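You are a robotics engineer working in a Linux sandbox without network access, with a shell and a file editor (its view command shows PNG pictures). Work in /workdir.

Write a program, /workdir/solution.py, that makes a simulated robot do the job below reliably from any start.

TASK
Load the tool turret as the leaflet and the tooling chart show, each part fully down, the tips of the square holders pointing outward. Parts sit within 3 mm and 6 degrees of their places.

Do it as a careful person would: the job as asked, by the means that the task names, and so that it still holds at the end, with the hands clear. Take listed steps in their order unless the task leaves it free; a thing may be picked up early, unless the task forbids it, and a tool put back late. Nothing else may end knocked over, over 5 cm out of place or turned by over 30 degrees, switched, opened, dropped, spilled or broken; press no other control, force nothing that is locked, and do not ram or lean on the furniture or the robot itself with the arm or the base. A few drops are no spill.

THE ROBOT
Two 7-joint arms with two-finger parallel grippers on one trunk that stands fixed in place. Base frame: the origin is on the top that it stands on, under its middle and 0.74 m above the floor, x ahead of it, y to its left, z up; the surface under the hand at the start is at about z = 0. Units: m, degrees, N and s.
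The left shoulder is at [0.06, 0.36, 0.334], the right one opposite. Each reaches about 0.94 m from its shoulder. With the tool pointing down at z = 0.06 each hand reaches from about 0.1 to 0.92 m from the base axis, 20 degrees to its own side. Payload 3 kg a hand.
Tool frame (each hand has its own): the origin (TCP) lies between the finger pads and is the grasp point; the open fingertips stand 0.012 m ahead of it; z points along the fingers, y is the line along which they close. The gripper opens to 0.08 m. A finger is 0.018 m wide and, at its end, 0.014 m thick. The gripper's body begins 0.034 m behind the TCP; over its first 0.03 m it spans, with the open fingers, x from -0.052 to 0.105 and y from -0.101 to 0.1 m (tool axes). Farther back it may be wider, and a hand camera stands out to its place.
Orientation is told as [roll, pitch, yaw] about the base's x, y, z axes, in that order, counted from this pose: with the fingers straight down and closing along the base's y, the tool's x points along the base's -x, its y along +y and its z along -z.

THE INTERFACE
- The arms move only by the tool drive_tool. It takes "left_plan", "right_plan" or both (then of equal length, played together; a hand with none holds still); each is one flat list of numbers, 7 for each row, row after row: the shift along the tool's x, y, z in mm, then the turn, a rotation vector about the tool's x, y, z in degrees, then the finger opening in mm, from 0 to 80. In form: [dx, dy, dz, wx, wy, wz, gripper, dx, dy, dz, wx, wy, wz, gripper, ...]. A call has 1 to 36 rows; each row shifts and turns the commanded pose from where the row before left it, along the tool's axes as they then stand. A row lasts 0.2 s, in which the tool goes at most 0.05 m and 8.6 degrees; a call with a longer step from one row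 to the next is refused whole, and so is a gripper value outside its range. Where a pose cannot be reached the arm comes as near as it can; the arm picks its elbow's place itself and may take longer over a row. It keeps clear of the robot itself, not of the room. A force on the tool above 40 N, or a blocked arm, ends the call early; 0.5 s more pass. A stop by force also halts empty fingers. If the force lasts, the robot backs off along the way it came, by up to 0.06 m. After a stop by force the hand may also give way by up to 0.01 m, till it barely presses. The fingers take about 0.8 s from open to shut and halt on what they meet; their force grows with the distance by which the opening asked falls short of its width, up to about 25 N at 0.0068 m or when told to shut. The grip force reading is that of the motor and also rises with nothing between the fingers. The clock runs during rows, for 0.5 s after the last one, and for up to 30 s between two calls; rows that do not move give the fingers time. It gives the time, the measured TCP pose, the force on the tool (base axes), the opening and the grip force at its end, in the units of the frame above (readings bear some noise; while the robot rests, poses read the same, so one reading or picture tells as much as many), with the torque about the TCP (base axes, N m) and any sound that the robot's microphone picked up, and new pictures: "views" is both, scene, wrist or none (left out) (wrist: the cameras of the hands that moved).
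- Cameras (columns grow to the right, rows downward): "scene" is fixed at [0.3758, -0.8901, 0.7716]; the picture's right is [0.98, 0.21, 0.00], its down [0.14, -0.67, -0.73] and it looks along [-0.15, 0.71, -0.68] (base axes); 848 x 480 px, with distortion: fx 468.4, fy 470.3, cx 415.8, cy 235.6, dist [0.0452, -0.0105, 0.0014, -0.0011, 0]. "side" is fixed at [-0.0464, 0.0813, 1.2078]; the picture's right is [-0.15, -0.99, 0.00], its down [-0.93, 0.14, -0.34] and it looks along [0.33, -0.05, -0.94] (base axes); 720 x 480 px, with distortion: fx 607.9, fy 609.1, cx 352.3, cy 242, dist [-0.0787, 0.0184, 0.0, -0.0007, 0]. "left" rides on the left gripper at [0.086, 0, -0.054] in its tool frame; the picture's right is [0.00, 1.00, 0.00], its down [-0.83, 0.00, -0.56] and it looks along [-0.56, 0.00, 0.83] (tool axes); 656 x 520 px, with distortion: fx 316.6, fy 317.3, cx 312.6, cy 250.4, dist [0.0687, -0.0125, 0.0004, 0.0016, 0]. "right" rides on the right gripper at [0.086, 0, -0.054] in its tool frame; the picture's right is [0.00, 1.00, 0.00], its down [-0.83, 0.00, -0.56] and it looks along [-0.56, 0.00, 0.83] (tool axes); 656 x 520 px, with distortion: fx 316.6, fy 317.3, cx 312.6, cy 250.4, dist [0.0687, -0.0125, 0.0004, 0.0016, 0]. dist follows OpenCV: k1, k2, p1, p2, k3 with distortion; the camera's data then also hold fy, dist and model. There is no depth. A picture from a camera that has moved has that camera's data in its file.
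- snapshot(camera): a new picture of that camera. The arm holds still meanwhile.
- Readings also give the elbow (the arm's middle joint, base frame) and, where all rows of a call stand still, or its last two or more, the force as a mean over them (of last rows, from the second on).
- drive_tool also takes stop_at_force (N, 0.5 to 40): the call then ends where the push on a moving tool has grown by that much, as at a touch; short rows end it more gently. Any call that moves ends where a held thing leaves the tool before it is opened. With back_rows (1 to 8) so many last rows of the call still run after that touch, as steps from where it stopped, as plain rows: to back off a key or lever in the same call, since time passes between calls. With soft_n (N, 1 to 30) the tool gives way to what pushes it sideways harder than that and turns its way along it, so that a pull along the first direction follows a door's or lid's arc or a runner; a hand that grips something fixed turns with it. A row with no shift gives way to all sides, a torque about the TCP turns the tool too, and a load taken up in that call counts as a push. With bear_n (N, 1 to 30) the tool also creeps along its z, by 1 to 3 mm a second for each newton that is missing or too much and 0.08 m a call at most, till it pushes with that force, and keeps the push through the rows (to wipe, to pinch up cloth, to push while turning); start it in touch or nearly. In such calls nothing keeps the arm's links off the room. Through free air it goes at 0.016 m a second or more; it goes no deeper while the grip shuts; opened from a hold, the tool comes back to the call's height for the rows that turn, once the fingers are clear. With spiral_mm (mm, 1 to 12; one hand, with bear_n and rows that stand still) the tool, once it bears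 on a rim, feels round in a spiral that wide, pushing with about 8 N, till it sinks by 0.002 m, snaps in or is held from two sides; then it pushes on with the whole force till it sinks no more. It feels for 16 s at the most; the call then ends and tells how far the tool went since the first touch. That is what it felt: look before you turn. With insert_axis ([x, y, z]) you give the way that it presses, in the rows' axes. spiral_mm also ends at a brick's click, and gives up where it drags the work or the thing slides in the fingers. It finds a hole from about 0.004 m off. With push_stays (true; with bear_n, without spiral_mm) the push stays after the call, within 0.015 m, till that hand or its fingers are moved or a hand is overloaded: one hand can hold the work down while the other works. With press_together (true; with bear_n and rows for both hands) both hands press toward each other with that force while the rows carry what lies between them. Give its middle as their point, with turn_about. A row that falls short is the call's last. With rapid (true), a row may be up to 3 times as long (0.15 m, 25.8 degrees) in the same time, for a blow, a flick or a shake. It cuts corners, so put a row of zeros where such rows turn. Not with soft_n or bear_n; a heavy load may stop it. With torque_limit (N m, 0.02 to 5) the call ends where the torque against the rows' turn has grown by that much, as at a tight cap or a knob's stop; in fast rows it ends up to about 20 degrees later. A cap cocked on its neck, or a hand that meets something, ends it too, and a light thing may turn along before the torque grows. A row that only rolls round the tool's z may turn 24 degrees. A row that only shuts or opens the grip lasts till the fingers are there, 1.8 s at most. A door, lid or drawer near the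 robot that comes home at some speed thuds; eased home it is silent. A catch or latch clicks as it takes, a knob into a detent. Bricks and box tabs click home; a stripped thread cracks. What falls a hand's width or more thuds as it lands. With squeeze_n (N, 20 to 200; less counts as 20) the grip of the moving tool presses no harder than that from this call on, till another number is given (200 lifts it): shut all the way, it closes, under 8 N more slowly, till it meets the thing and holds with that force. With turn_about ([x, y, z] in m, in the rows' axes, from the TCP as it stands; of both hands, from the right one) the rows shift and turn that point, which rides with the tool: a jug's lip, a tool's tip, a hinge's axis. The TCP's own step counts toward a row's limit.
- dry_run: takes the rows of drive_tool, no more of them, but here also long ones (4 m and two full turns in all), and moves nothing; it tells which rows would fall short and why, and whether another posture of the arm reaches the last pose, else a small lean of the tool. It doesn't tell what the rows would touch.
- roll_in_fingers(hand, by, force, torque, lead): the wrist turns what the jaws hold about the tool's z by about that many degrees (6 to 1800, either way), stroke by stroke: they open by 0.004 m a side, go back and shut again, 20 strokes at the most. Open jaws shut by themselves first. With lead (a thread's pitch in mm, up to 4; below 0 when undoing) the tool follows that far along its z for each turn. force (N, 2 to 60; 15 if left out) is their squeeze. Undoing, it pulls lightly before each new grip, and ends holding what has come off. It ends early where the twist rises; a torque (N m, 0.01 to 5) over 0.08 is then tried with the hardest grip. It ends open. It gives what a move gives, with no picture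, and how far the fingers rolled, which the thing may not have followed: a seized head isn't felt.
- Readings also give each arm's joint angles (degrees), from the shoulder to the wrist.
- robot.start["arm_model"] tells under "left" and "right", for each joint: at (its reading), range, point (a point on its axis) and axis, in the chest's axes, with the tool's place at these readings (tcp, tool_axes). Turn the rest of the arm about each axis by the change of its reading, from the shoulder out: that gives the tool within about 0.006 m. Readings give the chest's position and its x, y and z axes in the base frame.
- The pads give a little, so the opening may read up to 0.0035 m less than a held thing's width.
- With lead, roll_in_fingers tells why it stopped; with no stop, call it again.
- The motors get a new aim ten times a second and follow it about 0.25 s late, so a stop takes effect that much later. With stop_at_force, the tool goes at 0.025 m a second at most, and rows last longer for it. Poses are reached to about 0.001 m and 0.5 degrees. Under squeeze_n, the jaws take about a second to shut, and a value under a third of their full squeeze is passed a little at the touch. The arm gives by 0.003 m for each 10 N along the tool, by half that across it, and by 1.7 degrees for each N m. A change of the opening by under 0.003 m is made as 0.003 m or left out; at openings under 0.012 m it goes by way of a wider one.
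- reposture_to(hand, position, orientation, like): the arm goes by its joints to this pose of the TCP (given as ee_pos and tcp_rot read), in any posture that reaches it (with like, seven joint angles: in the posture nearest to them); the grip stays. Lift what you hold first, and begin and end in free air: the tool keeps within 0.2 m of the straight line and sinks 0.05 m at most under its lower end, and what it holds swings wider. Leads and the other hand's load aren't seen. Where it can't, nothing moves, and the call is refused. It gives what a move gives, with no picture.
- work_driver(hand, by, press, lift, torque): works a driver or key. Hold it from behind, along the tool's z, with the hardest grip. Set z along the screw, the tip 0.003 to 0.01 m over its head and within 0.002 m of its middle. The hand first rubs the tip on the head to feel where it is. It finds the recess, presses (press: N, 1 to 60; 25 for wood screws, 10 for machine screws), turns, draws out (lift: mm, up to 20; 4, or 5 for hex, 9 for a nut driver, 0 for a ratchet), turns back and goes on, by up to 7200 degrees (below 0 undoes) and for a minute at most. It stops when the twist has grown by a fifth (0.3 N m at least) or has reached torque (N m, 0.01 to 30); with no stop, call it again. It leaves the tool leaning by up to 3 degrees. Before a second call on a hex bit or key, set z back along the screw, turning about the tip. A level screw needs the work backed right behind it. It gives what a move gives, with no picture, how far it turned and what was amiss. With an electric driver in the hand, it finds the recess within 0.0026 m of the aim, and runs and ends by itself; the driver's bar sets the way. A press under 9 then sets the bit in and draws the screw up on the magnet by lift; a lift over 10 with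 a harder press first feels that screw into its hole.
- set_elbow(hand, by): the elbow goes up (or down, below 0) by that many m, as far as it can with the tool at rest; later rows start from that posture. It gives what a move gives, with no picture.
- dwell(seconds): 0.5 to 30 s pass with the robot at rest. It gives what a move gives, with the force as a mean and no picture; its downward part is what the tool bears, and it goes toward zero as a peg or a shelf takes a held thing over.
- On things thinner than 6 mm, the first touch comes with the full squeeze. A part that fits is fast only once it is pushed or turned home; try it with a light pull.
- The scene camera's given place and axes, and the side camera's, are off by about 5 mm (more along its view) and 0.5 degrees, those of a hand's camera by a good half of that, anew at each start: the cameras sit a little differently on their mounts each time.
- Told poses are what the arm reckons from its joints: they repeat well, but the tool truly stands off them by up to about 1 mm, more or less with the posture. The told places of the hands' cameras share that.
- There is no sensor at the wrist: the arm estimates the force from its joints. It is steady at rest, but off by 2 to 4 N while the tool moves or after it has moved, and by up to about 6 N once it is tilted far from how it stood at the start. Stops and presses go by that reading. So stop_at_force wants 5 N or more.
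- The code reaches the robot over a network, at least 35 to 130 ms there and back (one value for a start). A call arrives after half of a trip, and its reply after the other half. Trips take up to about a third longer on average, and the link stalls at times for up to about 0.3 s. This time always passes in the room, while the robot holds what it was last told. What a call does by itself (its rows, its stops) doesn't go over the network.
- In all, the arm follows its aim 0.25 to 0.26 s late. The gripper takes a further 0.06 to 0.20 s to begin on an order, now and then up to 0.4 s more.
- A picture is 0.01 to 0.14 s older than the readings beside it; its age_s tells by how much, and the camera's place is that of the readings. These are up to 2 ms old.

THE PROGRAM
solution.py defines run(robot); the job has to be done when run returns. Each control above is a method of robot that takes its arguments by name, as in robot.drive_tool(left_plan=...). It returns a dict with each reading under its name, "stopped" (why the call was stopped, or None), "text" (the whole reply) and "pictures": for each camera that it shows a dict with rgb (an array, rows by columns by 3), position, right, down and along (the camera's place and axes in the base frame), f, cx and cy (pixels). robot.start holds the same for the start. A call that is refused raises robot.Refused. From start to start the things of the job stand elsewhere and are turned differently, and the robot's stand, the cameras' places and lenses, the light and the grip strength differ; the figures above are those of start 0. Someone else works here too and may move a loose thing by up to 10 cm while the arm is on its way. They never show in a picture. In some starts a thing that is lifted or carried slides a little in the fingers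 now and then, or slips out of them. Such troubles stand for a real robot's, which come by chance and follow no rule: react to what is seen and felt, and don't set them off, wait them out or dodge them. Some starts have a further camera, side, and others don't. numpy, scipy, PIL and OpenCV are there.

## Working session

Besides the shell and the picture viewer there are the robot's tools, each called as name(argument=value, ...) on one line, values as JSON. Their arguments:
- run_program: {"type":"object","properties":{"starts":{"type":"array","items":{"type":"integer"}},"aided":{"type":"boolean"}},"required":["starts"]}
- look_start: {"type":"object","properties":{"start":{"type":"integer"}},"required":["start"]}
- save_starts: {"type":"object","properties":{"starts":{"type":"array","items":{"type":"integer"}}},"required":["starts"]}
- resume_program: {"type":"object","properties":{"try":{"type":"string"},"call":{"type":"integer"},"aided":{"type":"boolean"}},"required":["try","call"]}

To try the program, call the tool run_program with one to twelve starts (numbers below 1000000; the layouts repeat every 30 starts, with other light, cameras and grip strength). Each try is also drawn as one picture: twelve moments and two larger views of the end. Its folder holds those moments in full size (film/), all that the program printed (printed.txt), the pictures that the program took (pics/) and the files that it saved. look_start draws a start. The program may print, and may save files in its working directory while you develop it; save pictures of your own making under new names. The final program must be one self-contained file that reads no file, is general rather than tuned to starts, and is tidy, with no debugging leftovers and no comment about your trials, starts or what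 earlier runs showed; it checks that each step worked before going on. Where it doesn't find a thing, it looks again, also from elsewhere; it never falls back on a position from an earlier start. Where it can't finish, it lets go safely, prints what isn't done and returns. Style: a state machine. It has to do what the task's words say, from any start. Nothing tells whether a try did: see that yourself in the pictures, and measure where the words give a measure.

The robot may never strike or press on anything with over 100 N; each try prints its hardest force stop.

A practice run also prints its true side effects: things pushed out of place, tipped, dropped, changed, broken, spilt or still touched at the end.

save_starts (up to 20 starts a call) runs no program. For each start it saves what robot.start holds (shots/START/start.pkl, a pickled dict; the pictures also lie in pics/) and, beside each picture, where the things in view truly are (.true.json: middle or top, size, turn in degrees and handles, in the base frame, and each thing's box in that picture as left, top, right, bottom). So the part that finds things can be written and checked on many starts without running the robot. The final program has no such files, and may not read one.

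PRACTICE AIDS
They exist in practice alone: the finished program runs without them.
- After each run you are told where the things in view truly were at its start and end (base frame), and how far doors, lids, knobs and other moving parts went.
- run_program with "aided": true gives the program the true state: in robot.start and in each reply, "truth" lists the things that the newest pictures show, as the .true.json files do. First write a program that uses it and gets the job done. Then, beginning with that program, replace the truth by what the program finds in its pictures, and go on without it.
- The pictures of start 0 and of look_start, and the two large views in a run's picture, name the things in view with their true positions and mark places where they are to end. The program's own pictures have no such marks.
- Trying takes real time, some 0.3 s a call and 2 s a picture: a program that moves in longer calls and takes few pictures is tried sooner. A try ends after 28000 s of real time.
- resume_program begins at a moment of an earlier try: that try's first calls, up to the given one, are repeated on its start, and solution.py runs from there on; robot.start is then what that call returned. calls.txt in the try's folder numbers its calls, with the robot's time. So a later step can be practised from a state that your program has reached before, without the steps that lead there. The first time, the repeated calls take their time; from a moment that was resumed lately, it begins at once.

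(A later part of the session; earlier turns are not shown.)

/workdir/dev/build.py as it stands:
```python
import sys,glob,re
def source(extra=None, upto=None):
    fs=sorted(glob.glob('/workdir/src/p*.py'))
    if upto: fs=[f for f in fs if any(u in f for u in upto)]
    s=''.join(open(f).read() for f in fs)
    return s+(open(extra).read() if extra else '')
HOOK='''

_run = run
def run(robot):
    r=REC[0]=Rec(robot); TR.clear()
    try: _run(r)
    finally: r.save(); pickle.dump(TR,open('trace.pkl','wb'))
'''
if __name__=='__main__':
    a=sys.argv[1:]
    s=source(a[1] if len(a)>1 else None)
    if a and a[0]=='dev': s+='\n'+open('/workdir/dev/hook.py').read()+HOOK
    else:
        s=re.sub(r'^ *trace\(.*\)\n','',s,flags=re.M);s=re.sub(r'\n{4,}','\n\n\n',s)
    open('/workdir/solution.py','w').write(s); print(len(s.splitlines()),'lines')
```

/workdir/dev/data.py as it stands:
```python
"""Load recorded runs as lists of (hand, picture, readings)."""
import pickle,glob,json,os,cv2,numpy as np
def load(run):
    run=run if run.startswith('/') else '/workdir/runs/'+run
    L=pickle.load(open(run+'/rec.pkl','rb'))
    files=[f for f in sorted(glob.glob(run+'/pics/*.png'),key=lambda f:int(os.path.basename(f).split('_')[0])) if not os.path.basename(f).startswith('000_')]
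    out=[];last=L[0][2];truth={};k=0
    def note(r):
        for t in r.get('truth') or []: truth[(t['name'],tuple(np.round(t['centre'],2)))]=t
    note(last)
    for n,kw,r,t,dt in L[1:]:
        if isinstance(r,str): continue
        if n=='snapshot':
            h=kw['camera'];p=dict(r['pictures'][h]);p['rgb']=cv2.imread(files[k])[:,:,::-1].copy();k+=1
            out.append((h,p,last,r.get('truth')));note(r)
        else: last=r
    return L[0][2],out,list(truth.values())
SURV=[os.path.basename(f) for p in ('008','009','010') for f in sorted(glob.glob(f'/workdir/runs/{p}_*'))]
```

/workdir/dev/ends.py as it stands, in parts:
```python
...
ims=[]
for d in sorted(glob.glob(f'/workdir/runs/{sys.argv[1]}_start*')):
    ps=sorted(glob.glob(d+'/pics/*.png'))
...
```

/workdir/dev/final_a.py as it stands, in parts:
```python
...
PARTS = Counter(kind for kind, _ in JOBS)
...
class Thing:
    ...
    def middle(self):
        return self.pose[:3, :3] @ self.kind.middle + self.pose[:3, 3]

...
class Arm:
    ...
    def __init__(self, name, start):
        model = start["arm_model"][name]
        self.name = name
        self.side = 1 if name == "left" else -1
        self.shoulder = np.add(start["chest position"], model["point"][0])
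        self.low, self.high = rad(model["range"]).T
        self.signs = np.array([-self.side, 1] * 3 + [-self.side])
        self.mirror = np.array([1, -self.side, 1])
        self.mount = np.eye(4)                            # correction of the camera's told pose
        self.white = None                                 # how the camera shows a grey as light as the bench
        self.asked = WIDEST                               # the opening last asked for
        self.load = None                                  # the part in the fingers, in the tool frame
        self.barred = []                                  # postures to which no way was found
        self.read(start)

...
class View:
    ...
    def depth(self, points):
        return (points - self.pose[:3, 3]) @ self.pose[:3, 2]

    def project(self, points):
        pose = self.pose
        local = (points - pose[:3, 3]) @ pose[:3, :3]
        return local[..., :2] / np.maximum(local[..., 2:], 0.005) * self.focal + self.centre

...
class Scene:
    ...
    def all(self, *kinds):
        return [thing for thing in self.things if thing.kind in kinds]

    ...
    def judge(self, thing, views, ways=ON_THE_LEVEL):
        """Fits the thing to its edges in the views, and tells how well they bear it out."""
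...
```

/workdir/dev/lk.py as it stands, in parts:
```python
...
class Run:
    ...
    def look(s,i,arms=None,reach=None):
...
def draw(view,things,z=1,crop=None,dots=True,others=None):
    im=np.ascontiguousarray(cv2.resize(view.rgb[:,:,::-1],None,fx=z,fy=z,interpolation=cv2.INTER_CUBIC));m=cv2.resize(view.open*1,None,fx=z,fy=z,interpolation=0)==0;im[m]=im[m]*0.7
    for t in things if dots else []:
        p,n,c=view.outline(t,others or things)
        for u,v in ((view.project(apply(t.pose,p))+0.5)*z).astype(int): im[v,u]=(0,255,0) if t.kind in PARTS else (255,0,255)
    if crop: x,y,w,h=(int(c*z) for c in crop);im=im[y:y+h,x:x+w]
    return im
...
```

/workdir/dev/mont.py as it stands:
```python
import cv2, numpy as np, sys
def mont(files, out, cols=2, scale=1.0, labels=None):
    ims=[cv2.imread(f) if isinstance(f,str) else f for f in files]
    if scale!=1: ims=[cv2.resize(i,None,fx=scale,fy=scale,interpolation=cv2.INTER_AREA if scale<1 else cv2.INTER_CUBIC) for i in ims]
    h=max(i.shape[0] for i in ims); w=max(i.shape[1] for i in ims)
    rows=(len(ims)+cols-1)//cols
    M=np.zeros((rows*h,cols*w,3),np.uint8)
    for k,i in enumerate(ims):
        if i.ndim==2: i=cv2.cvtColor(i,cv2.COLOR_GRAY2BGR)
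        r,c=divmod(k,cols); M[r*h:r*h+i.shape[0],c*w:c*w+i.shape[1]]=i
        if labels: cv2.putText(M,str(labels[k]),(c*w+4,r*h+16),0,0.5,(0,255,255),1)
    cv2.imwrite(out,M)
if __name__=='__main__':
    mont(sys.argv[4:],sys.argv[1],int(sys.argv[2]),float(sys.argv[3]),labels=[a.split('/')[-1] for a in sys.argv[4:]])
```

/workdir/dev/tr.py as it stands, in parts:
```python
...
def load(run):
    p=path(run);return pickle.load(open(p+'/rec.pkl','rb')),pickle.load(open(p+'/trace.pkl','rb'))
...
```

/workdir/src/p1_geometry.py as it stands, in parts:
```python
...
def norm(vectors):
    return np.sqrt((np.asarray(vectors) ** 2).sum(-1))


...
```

```bash
cd /workdir; cat dev/lk.py; cat dev/why5.py; cat dev/v1.py; ls dev; cat runs/027_start219/pics/066_left.json; ls runs/027_start219/pics | head -8
```

```text
"""Rebuild the looks of a recorded run."""
import sys,time,os,glob,pickle;sys.path.insert(0,'/workdir/dev')
from build import source
from mont import mont
import tr as TRM
TRACE=[]
def trace(*a): TRACE.append(a)
exec(compile(source(),'sol','exec'))
np.set_printoptions(precision=2,suppress=True,linewidth=190)
KINDS={k.name:k for k in [*PARTS,*FURNITURE,MAST,FOOT]}
class Run:
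    def __init__(s,run):
        s.p=TRM.path(run);s.L,s.T=TRM.load(run)
        files=[f for f in sorted(glob.glob(s.p+'/pics/*.png'),key=lambda f:int(os.path.basename(f).split('_')[0])) if not os.path.basename(f).startswith('000_')]
        idx=[i for i,l in enumerate(s.L) if l[0]=='snapshot'];s.files=dict(zip(idx,files));s.snaps={t[0]:t for t in s.T if t[2]=='snap'}
    def look(s,i,arms=None,reach=None):
        _,_,_,v,scn,*rr=s.snaps[i];j=i;reach=reach or (rr[0] if rr else 0.13 if v['load'] else np.inf)
        while s.L[j][0]=='snapshot' or isinstance(s.L[j][2],str): j-=1
        own=arms is None
        arms=arms or [Arm(h,s.L[0][2]) for h in('left','right')]
        for a in arms: a.read(s.L[j][2])
        k=int(v['arm']=='right');arm=arms[k]
        if own: arm.mount=v['mount'];arm.white=v['white']
        arm.load=v['load'] and Thing(KINDS[v['load'][0]],v['load'][1])
        p=dict(s.L[i][2]['pictures'][arm.name]);p['rgb']=cv2.imread(s.files[i])[:,:,::-1].copy()
        view=View(arm,arms[1-k],p,reach)
        if arm.white is not None: view.develop()
        sc=Scene(arms);sc.things[:]=[Thing(KINDS[n],P) for n,P in scn['things'] if n in KINDS];sc.things+=[Thing(prop(t.kind),t.pose) for t in sc.all(*BOARDS)]
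        if scn['bench'] is not None:
            lo,hi=scn['bench'].min(0),scn['bench'].max(0);sc.bench=Thing(Kind('bench',[box(lo[0],hi[0],lo[1],hi[1],-0.001,0,'bench')]));sc.things.append(Thing(Kind('wall',[box(hi[0]+0.015,1,lo[1],hi[1],0,0.9)])))
        view.truth=s.L[i][2].get('truth') or []
        return view,sc,arm
def draw(view,things,z=1,crop=None,dots=True,others=None):
    im=np.ascontiguousarray(cv2.resize(view.rgb[:,:,::-1],None,fx=z,fy=z,interpolation=cv2.INTER_CUBIC));m=cv2.resize(view.open*1,None,fx=z,fy=z,interpolation=0)==0;im[m]=im[m]*0.7
    for t in things if dots else []:
        p,n,c=view.outline(t,others or things)
        for u,v in ((view.project(apply(t.pose,p))+0.5)*z).astype(int): im[v,u]=(0,255,0) if t.kind in PARTS else (255,0,255)
    if crop: x,y,w,h=(int(c*z) for c in crop);im=im[y:y+h,x:x+w]
    return im
if __name__=='__main__':
    r=Run(sys.argv[1]);ims=[]
    full='-f' in sys.argv
    for i in [int(x) for x in sys.argv[2:] if x[0]!='-']:
        v,sc,arm=r.look(i);th=sc.things+([Thing(arm.load.kind,v.tool@arm.load.pose)] if arm.load else [])
        ims.append(draw(v,th) if full else draw(v,th,2,(215,200,200,290)))
    mont(ims,'/workdir/view/a.png',3 if full else 4)
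from why3 import *
rig,pl=rig_at(sys.argv[1],int(sys.argv[2]));xy=np.array(sys.argv[3:5],float);sc=rig.scene
part=min(sc.all(*PARTS),key=lambda p:norm(p.middle[:2]-xy));things=sc.without(part)
for a in np.arange(0,360,15):
    way=np.array([np.cos(rad(a)),np.sin(rad(a)),0]);o=[pl.outlook(part,s*STRIDE*way) for s in (1,2,3,4)]
    tools,costs=pushers(part,way);c0=costs+hand_costs(tools,0,things+[part]);c1=np.maximum(c0,hand_costs(shifted(tools,STRIDE*way),0,things))
    st=[pl.stance(arm,tools,c1,arm.joints,things) for arm in rig.arms]
    print(a,np.round(o,1),len(tools),np.isfinite(c0).sum(),np.isfinite(c1).sum(),[s and round(s.cost,1) for s in st])
for w in (0.02,0.044):
    for g in grips(part.kind):
        if g.width==w:
            T=holding(part.kind,part.pose,g.pose);c=hand_costs(T,w,things)
            if np.isfinite(c).any(): print(w,round(g.cost,2),np.sort(c)[:3],{a.name:round(s.cost,1) for a,s in pl.picks(part,g,things).items()})
import sys,time;sys.path.insert(0,'/workdir/dev')
from build import source
from data import *
from mont import mont
VERB=False
LOG=[]
def trace(*a):
    a=[(x.kind.name,x.middle,round(float(x.axis[2]),2)) if isinstance(x,Thing) else np.array(x)*(1e4,1,1,1) if isinstance(x,Verdict) else x for x in a];LOG.append(a)
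    if VERB: print(*a)
exec(compile(source(),'sol','exec'))
np.set_printoptions(precision=3,suppress=True,linewidth=190)
NM={'round tool holder':ROUND,'square tool holder':SQUARE,'blanking stopper':STOPPER,'reducing sleeve':SLEEVE,'stock stop':STOP,'holder stand':HOLDER_STAND,'twist drill':DRILL,'reamer':REAMER,'boring bar':BORING_BAR,'leaflet':LEAFLET,'tooling chart':CHART,'tool stand':TOOL_STAND}
def views_of(run):
    st,V,T=load(run);arms=[Arm(h,st) for h in('left','right')];out=[]
    for h,p,rd,_ in V:
        for a in arms: a.read(rd)
        i=int(h=='right');out.append(View(arms[i],arms[1-i],p,np.inf))
    return arms,out,T
def draw(view,things,z=1):
    im=cv2.resize(view.rgb[:,:,::-1],None,fx=z,fy=z,interpolation=cv2.INTER_CUBIC);im=np.ascontiguousarray(im);im[cv2.resize(view.open*1,None,fx=z,fy=z,interpolation=0)==0]//=2
    for t in things:
        p,n,c=view.outline(t,things)
        for u,v in ((view.project(apply(t.pose,p))+0.5)*z).astype(int): im[v,u]=(0,255,0) if t.kind in PARTS else (255,0,255)
    return im
def compare(sc,T,show=False):
    bad=[];E=[]
    for t in T:
        k=NM.get(t['name'])
        if not k: continue
        c=np.array(t['centre']);L=sc.all(k)
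        if not L: bad.append(('missing',k.name,c));continue
        def mid(th): return th.middle if k in BOARDS else apply(th.pose,((k.vertices.min(0)+k.vertices.max(0))/2)[None])[0]
        th=min(L,key=lambda th:norm(mid(th)-c));e=(mid(th)-c)*1000;tilt=np.degrees(np.arccos(np.clip(th.axis[2],-1,1)))
        yaw=np.degrees(np.arctan2(th.pose[1,0],th.pose[0,0]));dy=0
        if k is SQUARE and t['tilt']<3: dy=(yaw-t['yaw']+180)%360-180
        if k in FURNITURE: m={HOLDER_STAND:90,TOOL_STAND:180}.get(k,360);dy=(yaw-t['yaw']-90+m/2)%m-m/2
        if k in PARTS: E.append(norm(e))
        if show or norm(e)>(2.5 if k not in(LEAFLET,CHART) else 6) or abs(tilt-t['tilt'])>4 or abs(dy)>3: bad.append((k.name,c,'err',np.round(e,1),'tilt',round(tilt),t['tilt'],'dyaw',round(dy,1)))
    print('median err %.1f'%np.median(E),{k.name:n for k,n in sc.missing().items()})
    for b in bad: print('    ',*b)
def survey(run):
    t0=time.time();arms,V,T=views_of(run);sc=Scene(arms);sc.balance(V);t1=time.time();sc.find_bench(V)
    sc.search_furniture(V);sc.calibrate(V);sc.prop_boards(V);t2=time.time();sc.search_parts(V);t3=time.time()
    print(run,'t %.1f %.1f %.1f'%(t1-t0,t2-t1,t3-t2),'turret',*[(t.pose[:2,3],round(float(np.degrees(np.arctan2(t.pose[1,0],t.pose[0,0]))),1)) for t in sc.all(TURRET)],end=' ')
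    return sc,V,T
if __name__=='__main__':
    VERB=len(sys.argv)==2
    for run in sys.argv[1:] or SURV:
        sc,V,T=survey(run);compare(sc,T)
        pickle.dump(([(t.kind.name,t.pose) for t in sc.things],sc.bench.kind.vertices,T,list(LOG)),open(f'/workdir/dev/scenes/{int(run.split("start")[1])%30}.pkl','wb'))
        LOG.clear()
        if VERB: mont([draw(V[i],sc.things) for i in (1,2,3,10,11,12)],'/workdir/view/a.png',3)
__pycache__
all.sh
ba0.py
build.py
c1.py
c2.py
cal0.npy
ch.py
col.pkl
crops.py
cs.py
data.py
dk.py
dr.py
dry.py
ed.py
ends.py
exp1.py
fake.py
final_a.py
hook.py
kin0.py
ld.py
ld2.py
lib0.py
lib1.py
lint.py
lk.py
ls.py
lv.py
m1.py
m2.py
m3.py
mc.py
mont.py
mt.py
mt2.py
mt3.py
mt4.py
p1.py
p2.py
pf.py
pl.py
rp.py
rv.py
safe_017.py
scenes
shp.py
sl.py
so.py
so2.py
so3.py
so4.py
sp.py
st.py
survey.py
t1.py
t2.py
t3.py
top.py
tr.py
truth.py
tt.py
v1.py
v2.py
v3.py
v4.py
v5.py
v6.py
vis0.py
why.py
why2.py
why3.py
why4.py
why5.py
x_drop.py
x_dry.py
x_keep.py
x_prof.py
x_rp.py
x_survey.py
000_left.json
000_left.png
000_right.json
000_right.png
000_scene.json
000_scene.png
000_side.json
000_side.pngcat: runs/027_start219/pics/066_left.json: No such file or directory
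```

```bash
cd /workdir; cat > dev/spot.py <<'EOF'
"""crops of a place in a run's hand pictures: spot.py RUN x y z [from to]"""
import sys,glob,json,cv2,numpy as np
d=glob.glob('/workdir/runs/'+sys.argv[1])[0];P=np.array(list(map(float,sys.argv[2:5])));lo,hi=map(int,sys.argv[5:7]) if len(sys.argv)>5 else (0,9999)
ims=[]
for f in sorted(glob.glob(d+'/pics/*.json')):
    n=int(f.split('/')[-1][:3])
    if not lo<=n<=hi or not('left' in f or 'right' in f): continue
    j=json.load(open(f))
    if 'position' not in j: continue
    v=P-j['position'];z=v@j['along']
    if z<0.05: continue
    u,w=j['cx']+j['f']*(v@j['right'])/z,j['cy']+j['f']*(v@j['down'])/z
    if not(20<u<636 and 20<w<500): continue
    im=cv2.imread(f[:-5]+'.png');r=int(j['f']*0.07/z);im=cv2.copyMakeBorder(im,r,r,r,r,0)
    c=cv2.resize(im[int(w):int(w)+2*r,int(u):int(u)+2*r],(220,220),interpolation=cv2.INTER_CUBIC)
    cv2.putText(c,f'{n} {np.linalg.norm(v):.2f}',(3,16),0,0.5,(0,255,255),1);ims.append(c)
ims=ims[:30]
while len(ims)%6: ims.append(ims[0]*0)
cv2.imwrite('/workdir/view/a.png',np.vstack([np.hstack(ims[i:i+6]) for i in range(0,len(ims),6)]))
EOF
python dev/spot.py 027_start219 0.43 0.30 0.04 55 250
```

```text
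(no output)
```

View /workdir/view/a.png

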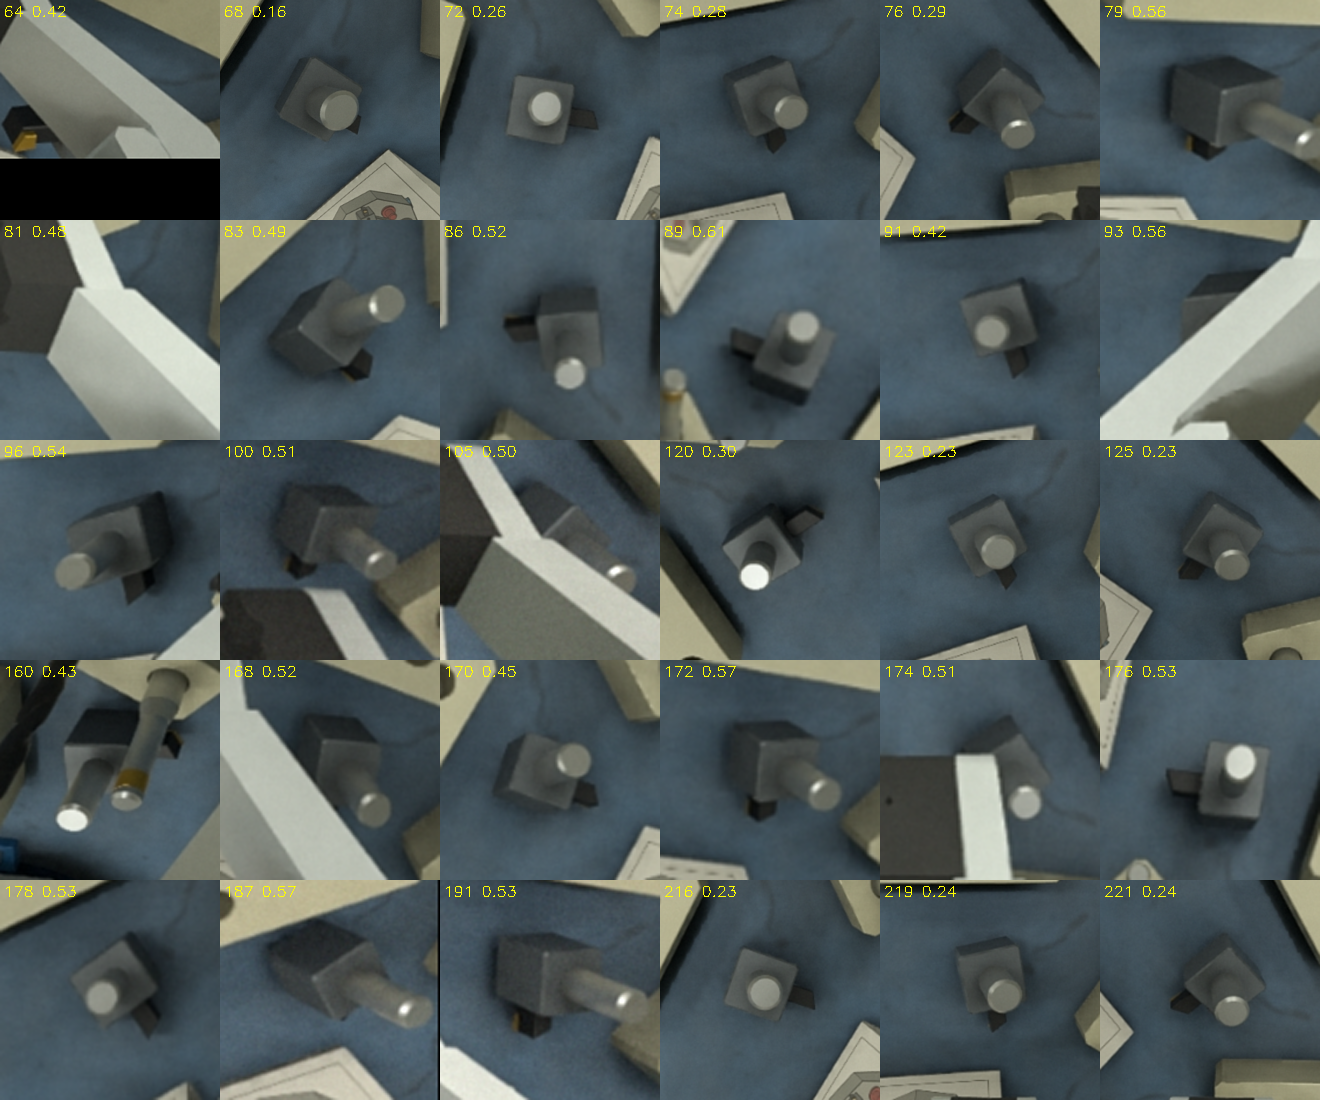

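```bash
cd /workdir; python dev/build.py dev; python dev/spot.py 027_start219 0.426 0.234 0.04 0 70
```

```text
2240 lines
```

View /workdir/view/a.png

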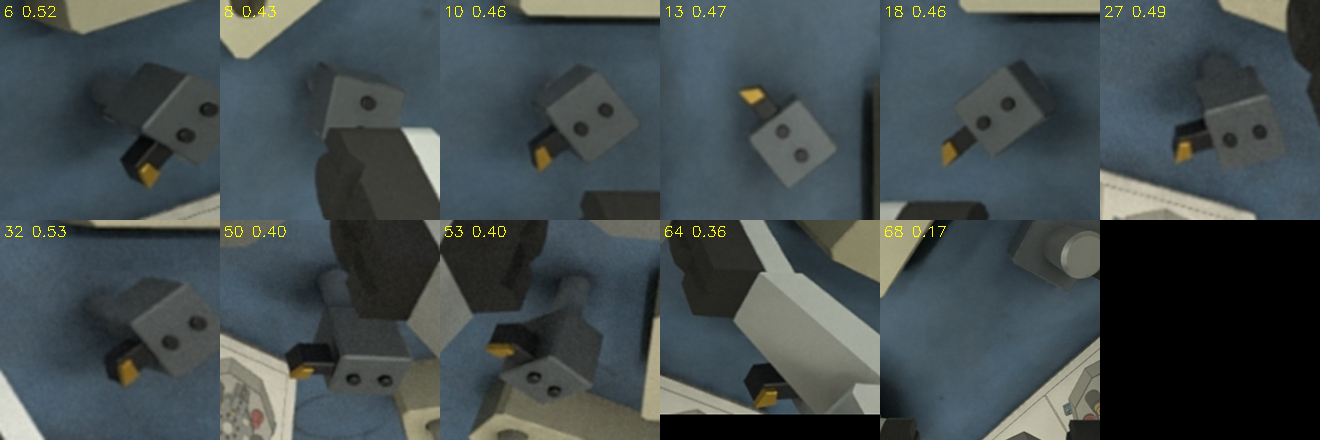

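run_program(starts=[219], aided=true)

```text
start 219: the program ran to its end; ended at 649 s after 408 calls; force stops 0; side effects: none; picture: runs/028_start219/film.png
truly, at the start (base frame, m): round tool holder middle [0.228, 0.18, 0.034], turned -80.0 degrees; round tool holder middle [0.104, 0.187, 0.034], turned -173.0 degrees; round tool holder middle [0.396, -0.16, 0.034], turned -21.0 degrees; round tool holder middle [0.441, -0.235, 0.034], turned 25.0 degrees; square tool holder middle [0.426, 0.234, 0.033], turned -52.0 degrees; square tool holder middle [0.125, -0.123, 0.033], turned -131.0 degrees; blanking stopper middle [0.21, 0.066, 0.022], turned -24.0 degrees; blanking stopper middle [0.467, -0.117, 0.022], turned 41.0 degrees; reducing sleeve middle [0.194, 0.386, 0.019], turned -42.0 degrees; reducing sleeve middle [0.486, -0.359, 0.019], turned -10.0 degrees; twist drill middle [0.409, 0.422, 0.062], turned -121.0 degrees; reamer middle [0.32, -0.402, 0.049], turned -75.0 degrees; boring bar middle [0.456, 0.394, 0.05], turned -121.0 degrees; stock stop middle [0.224, -0.156, 0.034], turned -29.0 degrees; tooling chart middle [0.639, -0.345, 0.133], turned -90.0 degrees; leaflet middle [0.617, 0.102, 0.133], turned -86.0 degrees
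truly, at the end (base frame, m): round tool holder middle [0.34, 0.086, 0.058], turned -97.0 degrees; round tool holder middle [0.426, 0.0, 0.058], turned -130.0 degrees; round tool holder middle [0.279, -0.06, 0.058], turned -61.0 degrees; round tool holder middle [0.401, -0.06, 0.058], turned 102.0 degrees; square tool holder middle [0.242, 0.0, 0.057], turned -180.0 degrees; square tool holder middle [0.409, 0.069, 0.057], turned 45.0 degrees; blanking stopper middle [0.34, -0.086, 0.058], turned -54.0 degrees; blanking stopper middle [0.279, 0.061, 0.058], turned 167.0 degrees; reducing sleeve middle [0.425, 0.0, 0.085], turned 11.0 degrees; reducing sleeve middle [0.28, -0.06, 0.085], turned 8.0 degrees; twist drill middle [0.279, -0.06, 0.122], turned -163.0 degrees; reamer middle [0.425, 0.001, 0.109], turned -115.0 degrees; boring bar middle [0.401, -0.06, 0.11], turned -176.0 degrees; stock stop middle [0.34, 0.086, 0.098], turned 71.0 degrees
The turret is loaded.
```

resume_program(try="runs/027_start219", call=59, aided=true)

```text
start 219: the program ran to its end; ended at 1583 s after 701 calls; force stops 0; side effects: none; picture: runs/029_start219/film.png
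truly, at the start (base frame, m): round tool holder middle [0.228, 0.18, 0.034], turned -80.0 degrees; round tool holder middle [0.104, 0.187, 0.034], turned -173.0 degrees; round tool holder middle [0.396, -0.16, 0.034], turned -21.0 degrees; round tool holder middle [0.441, -0.235, 0.034], turned 25.0 degrees; square tool holder middle [0.426, 0.234, 0.033], turned -52.0 degrees; square tool holder middle [0.125, -0.123, 0.033], turned -131.0 degrees; blanking stopper middle [0.21, 0.066, 0.022], turned -24.0 degrees; blanking stopper middle [0.467, -0.117, 0.022], turned 41.0 degrees; reducing sleeve middle [0.194, 0.386, 0.019], turned -42.0 degrees; reducing sleeve middle [0.486, -0.359, 0.019], turned -10.0 degrees; twist drill middle [0.409, 0.422, 0.062], turned -121.0 degrees; reamer middle [0.32, -0.402, 0.049], turned -75.0 degrees; boring bar middle [0.456, 0.394, 0.05], turned -121.0 degrees; stock stop middle [0.224, -0.156, 0.034], turned -29.0 degrees; tooling chart middle [0.639, -0.345, 0.133], turned -90.0 degrees; leaflet middle [0.617, 0.102, 0.133], turned -86.0 degrees
truly, at the end (base frame, m): round tool holder middle [0.228, 0.18, 0.034], turned -80.0 degrees; round tool holder middle [0.117, -0.007, 0.02], turned 152.0 degrees; round tool holder middle [0.412, -0.25, 0.034], turned 19.0 degrees; round tool holder middle [0.279, -0.061, 0.058], turned -9.0 degrees; square tool holder middle [0.242, 0.0, 0.057], turned -180.0 degrees; square tool holder middle [0.409, 0.069, 0.057], turned 45.0 degrees; blanking stopper middle [0.34, -0.086, 0.058], turned -60.0 degrees; blanking stopper middle [0.279, 0.061, 0.058], turned 162.0 degrees; reducing sleeve middle [0.194, 0.386, 0.019], turned -42.0 degrees; reducing sleeve middle [0.486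, -0.359, 0.019], turned -10.0 degrees; twist drill middle [0.41, 0.422, 0.062], turned -121.0 degrees; reamer middle [0.32, -0.402, 0.049], turned -75.0 degrees; boring bar middle [0.457, 0.394, 0.05], turned -121.0 degrees; stock stop middle [0.42, -0.518, 0.034], turned 18.0 degrees
align: the square holder slipped out
grip: a square holder is not where it was
carry: the left arm was stopped (stopped (left hand): the held thing left the tool; the commanded pose is now the measured one)
carry: the right arm was stopped (stopped (right hand): the held thing left the tool; the commanded pose is now the measured one)
Not done: round holder in station 4, round holder in station 5, round holder in station 7, sleeve in station 2, sleeve in station 5, stock stop in station 7, boring bar in station 4, reamer in station 5, twist drill in station 2
```

```bash
cd /workdir/dev; export OMP_NUM_THREADS=1 OPENBLAS_NUM_THREADS=1; python tr.py 029_start219 -q | cut -c1-190
```

```text
51 --REVIEW cpu 64 real 110
114 == PLAN square holder [ 125. -122.   33.] tilt 0 left lean 0 cost 4.7 job 1 q [ 54  11  25 139  -9  31  46]
126 STOP stopped in row 5 (left hand): the held thing left the tool; the commanded pose is now the 
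130 !! TROUBLE the square holder slipped out
131 --REVIEW cpu 118 real 255
174 confirm square holder [0.76 0.89 0.32] moved [1.4 1.3 0. ] err[ 0.4 -4.6 -1.3] tilt 180.0/169
174 == PLAN red stopper [210.  66.  22.] tilt 0 right lean 0 cost 2.0 job 3 q [ 68   8   3 147  -1  25 -56]
195 == PLAN red stopper [ 467. -117.   22.] tilt 0 right lean 0 cost 1.6 job 8 q [ 28  11   3 143  -1  27  18]
214 == PLAN square holder [433. 302.  35.] tilt 170 left lean 50 cost 4.4 job None q [   2   11   24  143  -46   71 -200]
244 confirm square holder [0.67 0.89 0.29] moved [2.5 6.  0. ] err[ 3.6  0.5 11.6] tilt 120.0/90
244 --REVIEW cpu 171 real 426
250 confirm square holder [0.6  0.86 0.27] moved [-3.2 -0.5  0. ] err[ 0.7 -0.1 11.6] tilt 120.0/90
250 == PLAN square holder [555. 525.  20.] tilt 90 left lean 45 cost 7.6 job None q [ -28   13   12  141 -116   29  -36]
269 lower short 1.3 [0. 0. 0.] 
272 == PLAN square holder [468. 531.  32.] tilt 0 left lean 0 cost 1.7 job 1 q [-22   5  -2 149   0  26 -70]
293 == PLAN stock stop [ 225. -157.   34.] tilt 0 right lean 15 cost 3.6 job None q [ -11   -1   37  159 -138  -23   65]
322 == PLAN square holder [ 181. -232.   32.] tilt 180 left lean 30 cost 7.9 job None q [   7   60   71  129 -111   53   90]
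330 confirm square holder [0.77 0.95 0.33] moved [-1.4 -1.8  0. ] err[-1.  -2.2 -1.3] tilt 180.0/180
330 == PLAN square holder [ 180. -234.   32.] tilt 180 left lean 45 cost 10.5 job None q [  48   27   31  128 -122   31  -47]
338 == PLAN square holder [ 178. -231.   32.] tilt 180 left lean 30 cost 7.7 job None q [  10   55   69  129 -109   48   93]
346 == PLAN square holder [ 180. -233.   32.] tilt 180 left lean 45 cost 10.8 job None q [  48   27   31  128 -121   32  -47]
352 == PLAN square holder [ 178. -231.   32.] tilt 180 left lean 30 cost 7.7 job None q [  10   55   69  129 -109   48   93]
360 == PLAN square holder [ 180. -234.   32.] tilt 180 left lean 45 cost 10.7 job None q [  48   27   31  128 -121   32  -47]
366 == PLAN square holder [ 178. -231.   32.] tilt 180 left lean 30 cost 7.7 job None q [   7   61   72  129 -112   54   90]
374 confirm square holder [0.81 0.96 0.32] moved [ 1.8 -2.3  0. ] err[-1.  -1.9 -1.3] tilt 180.0/180
374 == PLAN square holder [ 180. -234.   32.] tilt 180 left lean 45 cost 10.8 job None q [  48   27   31  128 -121   32  -47]
382 == PLAN square holder [ 178. -230.   32.] tilt 180 left lean 30 cost 7.6 job None q [   7   61   72  129 -112   54   90]
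390 confirm square holder [0.83 0.96 0.32] moved [ 1.8 -2.6  0. ] err[-0.8 -1.9 -1.3] tilt 180.0/180
390 == PLAN square holder [ 180. -234.   32.] tilt 180 left lean 45 cost 10.9 job None q [  48   27   31  128 -121   32  -47]
398 == PLAN square holder [ 177. -230.   32.] tilt 180 left lean 30 cost 7.6 job None q [   7   61   72  129 -112   54   90]
406 confirm square holder [0.8  0.96 0.31] moved [ 1.7 -2.6  0. ] err[-1.2 -1.8 -1.3] tilt 180.0/180
406 == PLAN square holder [ 180. -234.   32.] tilt 180 left lean 45 cost 10.9 job None q [  48   27   31  128 -121   32  -47]
414 == PLAN square holder [ 178. -231.   32.] tilt 180 left lean 30 cost 7.7 job None q [  10   55   69  129 -109   48   93]
423 == PLAN square holder [ 180. -235.   32.] tilt 180 left lean 45 cost 9.3 job None q [  47   27   30  127 -127   28  -46]
428 == PLAN square holder [ 178. -230.   32.] tilt 180 left lean 30 cost 7.6 job None q [   7   61   72  129 -112   54   90]
433 == PLAN square holder [ 180. -234.   32.] tilt 180 left lean 45 cost 10.7 job None q [  48   27   31  128 -122   31  -47]
441 == PLAN square holder [ 177. -231.   32.] tilt 180 left lean 30 cost 7.7 job None q [  10   55   69  129 -109   48   93]
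450 == PLAN square holder [ 196. -236.   32.] tilt 180 left lean 45 cost 4.3 job None q [  14   45   57  123   19   27 -103]
454 == PLAN square holder [ 178. -234.   32.] tilt 180 left lean 45 cost 9.7 job None q [  47   27   31  128 -125   30  -47]
460 == PLAN square holder [ 178. -230.   32.] tilt 180 left lean 30 cost 7.6 job None q [   7   61   72  129 -112   54   90]
468 confirm square holder [0.82 0.96 0.32] moved [ 1.8 -2.3  0. ] err[-0.9 -1.7 -1.3] tilt 180.0/180
468 == PLAN square holder [ 180. -234.   32.] tilt 180 left lean 45 cost 10.9 job None q [  48   27   31  128 -121   32  -47]
476 == PLAN square holder [ 178. -230.   32.] tilt 180 left lean 30 cost 7.7 job None q [  10   55   69  129 -109   48   93]
484 == PLAN square holder [ 196. -236.   32.] tilt 180 left lean 45 cost 4.3 job None q [  13   47   59  123   15   26 -100]
488 == PLAN square holder [ 178. -234.   32.] tilt 180 left lean 45 cost 9.7 job None q [  47   27   31  128 -125   30  -47]
494 == PLAN square holder [ 178. -230.   32.] tilt 180 left lean 30 cost 7.5 job None q [   7   61   72  129 -112   54   90]
499 confirm square holder [0.81 0.96 0.31] moved [ 1.7 -3.1  0. ] err[-1.  -2.1 -1.3] tilt 180.0/180
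499 == PLAN square holder [ 180. -234.   32.] tilt 180 left lean 45 cost 10.7 job None q [  48   27   31  128 -122   31  -47]
507 == PLAN square holder [ 178. -230.   32.] tilt 180 left lean 30 cost 7.6 job None q [  10   55   69  129 -109   49   93]
515 == PLAN square holder [ 195. -236.   32.] tilt 180 left lean 45 cost 4.2 job None q [  13   47   59  123   15   26 -100]
519 == PLAN square holder [ 178. -234.   32.] tilt 180 left lean 45 cost 9.7 job None q [  47   27   31  128 -125   30  -47]
525 == PLAN square holder [ 177. -230.   32.] tilt 180 left lean 30 cost 7.6 job None q [   7   61   72  129 -112   54   90]
533 == PLAN square holder [ 196. -236.   32.] tilt 180 left lean 45 cost 4.3 job None q [  13   47   59  123   15   26 -100]
537 == PLAN square holder [ 178. -233.   32.] tilt 180 left lean 30 cost 7.2 job None q [   7   60   71  129 -111   50   87]
559 == PLAN square holder [532. 533.  20.] tilt 90 left lean 30 cost 7.5 job None q [ 68  56 -70 140  50  28  51]
566 confirm square holder [0.42 0.53 0.45] moved [ 0.1 -0.5  0. ] err[-2.5  1.  -0. ] tilt 90.0/90
569 confirm square holder [0.02 0.23 0.35] moved [-2.4  2.5  0. ] err[-3.3  4.1 -0. ] tilt 90.0/90
569 !! TROUBLE a square holder is not where it was
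570 --REVIEW cpu 479 real 1140
577 == PLAN square holder [534. 530.  20.] tilt 90 left lean 15 cost 7.1 job None q [ 10  13 -25 142 -23  24  96]
580 confirm square holder [0.48 0.55 0.5 ] moved [-0.8  0.2  0. ] err[-2.  -0.4 -0. ] tilt 90.0/90
583 confirm square holder [0.35 0.36 0.38] moved [-1.9  1.9  0. ] err[-2.9  1.9 -0. ] tilt 90.0/90
601 == PLAN square holder [373. 445.  36.] tilt 0 left lean 15 cost 4.1 job 6 q [ -59    6   26  148 -151  -23  -90]
628 lower short 33.6 [0. 0. 0.] 
630 lower short 2.0 [0. 0. 0.] 
634 == PLAN round holder [ 441. -235.   34.] tilt 0 left lean 0 cost 1.5 job 2 q [ 55  41   3  88  -2  51 -35]
651 lower short 1.2 [0. 0. 0.] 
654 == PLAN round holder [ 397. -160.   34.] tilt 0 left lean 0 cost 1.1 job 4 q [ 48  28   9 112  -7  41 -29]
665 STOP stopped (left hand): the held thing left the tool; the commanded pose is now the measured 
665 !! TROUBLE the left arm was stopped (stopped (left hand): the held thing left the tool; the commanded pose is now the measured one)
666 --REVIEW cpu 513 real 1319
675 == PLAN round holder [103. 187.  34.] tilt 0 right lean 0 cost 1.9 job 4 q [ 63  19  22 127 -13  35 -21]
687 STOP stopped (right hand): the held thing left the tool; the commanded pose is now the measured
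687 !! TROUBLE the right arm was stopped (stopped (right hand): the held thing left the tool; the commanded pose is now the measured one)
688 --REVIEW cpu 519 real 1352
699 == PLAN round holder [228. 181.  34.] tilt 0 right lean 0 cost 1.6 job 4 q [ 44  23  28 123 -18  37 -26]
699 --LET_GO cpu 527 real 1366
calls 702 cpu 527 real 1380
```

```bash
cd /workdir/dev; export OMP_NUM_THREADS=1 OPENBLAS_NUM_THREADS=1; cat > zm.py <<'EOF'
"""zoom on the thing nearest x y in given snaps: zm.py RUN x y calls..."""
from lk import *
r=Run(sys.argv[1]);xy=np.array(sys.argv[2:4],float);ims=[]
for i in map(int,sys.argv[4:]):
    i=max(k for k in r.snaps if k<=i)
    v,sc,arm=r.look(i);p=min(sc.all(*PARTS),key=lambda p:norm(p.middle[:2]-xy))
    t=min(v.truth,key=lambda t:norm(np.array(t['centre'][:2])-xy));print(i,{k:t[k] for k in t if k!='box'})
    print('   ',p.kind.name,p.middle*1000,sc.judge(p,[v]),p.middle*1000)
    c=v.project(p.middle);h=0.05*v.focal[0]/v.depth(p.middle);z=190/h
    for dots in (False,True):
        im=draw(v,[p],z,dots=dots,others=sc.things);im=cv2.copyMakeBorder(im,190,190,190,190,0);x,y=(c*z).astype(int)
        ims.append(im[y:y+380,x:x+380])
mont(ims,'/workdir/view/a.png',4)
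EOF
python zm.py 029_start219 0.18 -0.232 330 338 346 374 423 450; python - <<'EOF'
import tr
L,T=tr.load('029_start219');print([t[0] for t in T if t[2]=='snap'][:120])
EOF
```

```text
330 {'name': 'square tool holder', 'centre': [0.181, -0.232, 0.033], 'size': [0.064, 0.04, 0.065], 'yaw': -147.0, 'tilt': 180, 'foot_top_z': [0.0, 0.065]}
    square holder [ 190.92 -225.2    32.1 ] Verdict(gain=np.float64(-0.0010551499935832081), support=np.float64(-0.24444444444444444), match=np.float64(0.16111111111111112), edges=np.float64(0.044596465640867784)) [ 190.54 -220.66   32.1 ]
338 {'name': 'square tool holder', 'centre': [0.181, -0.232, 0.033], 'size': [0.064, 0.04, 0.065], 'yaw': -147.0, 'tilt': 180, 'foot_top_z': [0.0, 0.065]}
    square holder [ 189.57 -226.97   32.1 ] Verdict(gain=np.float64(2.9154409360928936e-05), support=np.float64(0.12340425531914893), match=np.float64(0.24680851063829787), edges=np.float64(0.12134698279383484)) [ 190.02 -228.42   32.1 ]
346 {'name': 'square tool holder', 'centre': [0.181, -0.232, 0.033], 'size': [0.064, 0.04, 0.065], 'yaw': -147.0, 'tilt': 180, 'foot_top_z': [0.0, 0.065]}
    square holder [ 187.99 -224.13   32.1 ] Verdict(gain=np.float64(0.00013738516191999384), support=np.float64(0.15476190476190477), match=np.float64(0.2857142857142857), edges=np.float64(0.05524395404282855)) [ 187.92 -222.62   32.1 ]
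374 {'name': 'square tool holder', 'centre': [0.181, -0.232, 0.033], 'size': [0.064, 0.04, 0.065], 'yaw': -147.0, 'tilt': 180, 'foot_top_z': [0.0, 0.065]}
    square holder [ 187.62 -224.21   32.1 ] Verdict(gain=np.float64(0.00011781576385580864), support=np.float64(0.1488095238095238), match=np.float64(0.2767857142857143), edges=np.float64(0.043583409984438416)) [ 187.34 -222.4    32.1 ]
423 {'name': 'square tool holder', 'centre': [0.181, -0.232, 0.033], 'size': [0.064, 0.04, 0.065], 'yaw': -147.0, 'tilt': 180, 'foot_top_z': [0.0, 0.065]}
    square holder [ 187.75 -224.12   32.1 ] Verdict(gain=np.float64(0.00015655518451348132), support=np.float64(0.1636904761904762), match=np.float64(0.27380952380952384), edges=np.float64(0.049434632873127375)) [ 188.26 -223.05   32.1 ]
450 {'name': 'square tool holder', 'centre': [0.181, -0.232, 0.033], 'size': [0.064, 0.04, 0.065], 'yaw': -147.0, 'tilt': 180, 'foot_top_z': [0.0, 0.065]}
    square holder [ 187.57 -224.08   32.1 ] Verdict(gain=np.float64(0.00015775331092557427), support=np.float64(0.1636904761904762), match=np.float64(0.2767857142857143), edges=np.float64(0.04669948082048667)) [ 187.54 -222.68   32.1 ]
[3, 5, 7, 9, 11, 13, 15, 17, 21, 23, 25, 27, 29, 31, 33, 35, 38, 40, 42, 47, 49, 51, 54, 56, 58, 60, 63, 65, 67, 69, 71, 73, 75, 79, 81, 83, 85, 87, 89, 91, 93, 96, 98, 100, 102, 104, 106, 110, 112, 114, 120, 123, 127, 133, 135, 137, 141, 143, 145, 147, 150, 152, 154, 156, 160, 162, 164, 166, 168, 170, 172, 174, 178, 181, 184, 186, 189, 195, 198, 201, 204, 206, 209, 214, 220, 223, 226, 236, 238, 244, 246, 248, 250, 254, 257, 260, 266, 272, 275, 278, 281, 285, 288, 293, 301, 304, 307, 317, 322, 330, 338, 346, 352, 360, 366, 374, 382, 390, 398, 406]
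```

View /workdir/view/a.png

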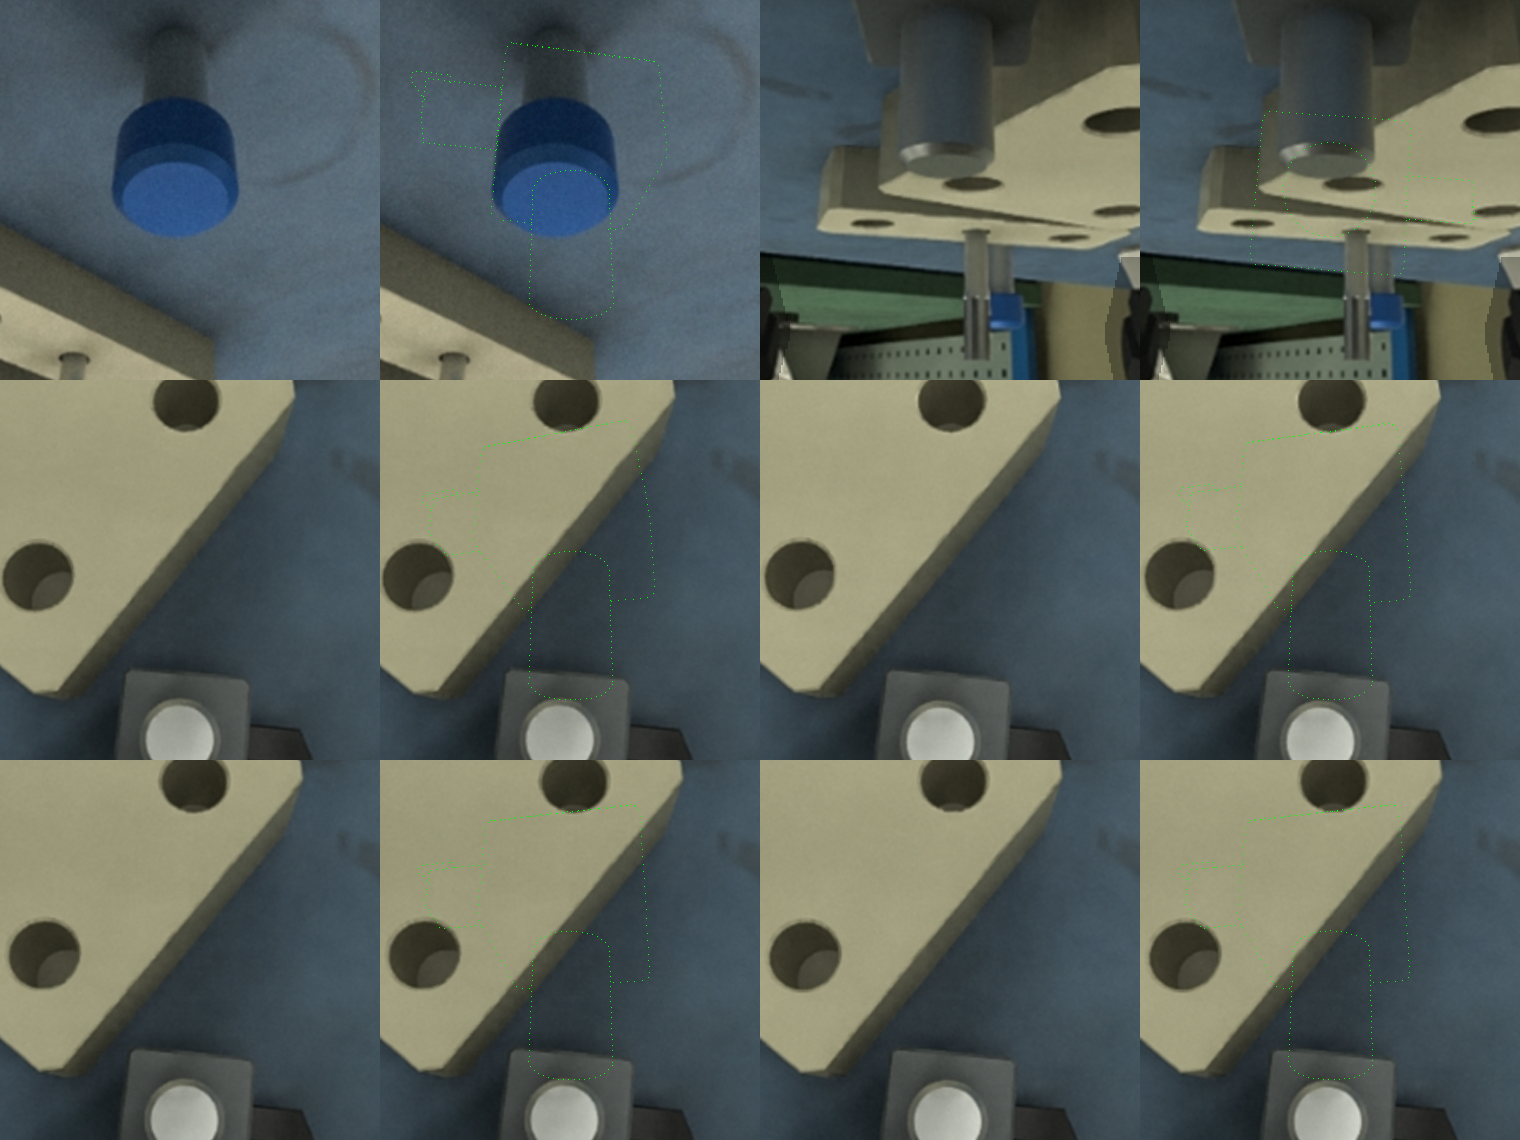

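```bash
cd /workdir/dev; export OMP_NUM_THREADS=1 OPENBLAS_NUM_THREADS=1; ls ../runs/029_start219/pics | head -14 | tr '\n' ' '; sed -i 's/s.files=dict(zip(idx,files))/s.files=dict(zip(idx[::-1],files[::-1]))/' lk.py; python zm.py 029_start219 0.18 -0.232 330 338 346 374 423 450 | grep -v centre
```

```text
073_left.json 073_left.png 076_left.json 076_left.png 079_left.json 079_left.png 081_left.json 081_left.png 083_left.json 083_left.png 085_left.json 085_left.png 088_left.json 088_left.png     square holder [ 190.92 -225.2    32.1 ] Verdict(gain=np.float64(0.0021047087305766494), support=np.float64(0.7658959537572254), match=np.float64(0.9479768786127167), edges=np.float64(0.32894805661519416)) [ 189.57 -226.97   32.1 ]
    square holder [ 189.57 -226.97   32.1 ] Verdict(gain=np.float64(0.0018095702577310814), support=np.float64(0.9458333333333333), match=np.float64(0.9541666666666667), edges=np.float64(0.6368532319444807)) [ 187.99 -224.13   32.1 ]
    square holder [ 187.99 -224.13   32.1 ] Verdict(gain=np.float64(0.0022093451038994356), support=np.float64(0.8161764705882353), match=np.float64(0.9588235294117647), edges=np.float64(0.3363029127364882)) [ 189.05 -225.96   32.1 ]
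    square holder [ 187.62 -224.21   32.1 ] Verdict(gain=np.float64(0.0022105432303115282), support=np.float64(0.8114035087719298), match=np.float64(0.9619883040935673), edges=np.float64(0.3199080628524956)) [ 189.45 -226.48   32.1 ]
    square holder [ 187.75 -224.12   32.1 ] Verdict(gain=np.float64(0.002194568211483622), support=np.float64(0.8032069970845481), match=np.float64(0.9620991253644315), edges=np.float64(0.4171960229332095)) [ 190.23 -228.16   32.1 ]
    square holder [ 187.57 -224.08   32.1 ] Verdict(gain=np.float64(0.0019561410554771214), support=np.float64(0.8022875816993464), match=np.float64(0.9607843137254902), edges=np.float64(0.4326938243283734)) [ 189.02 -225.57   32.1 ]
```

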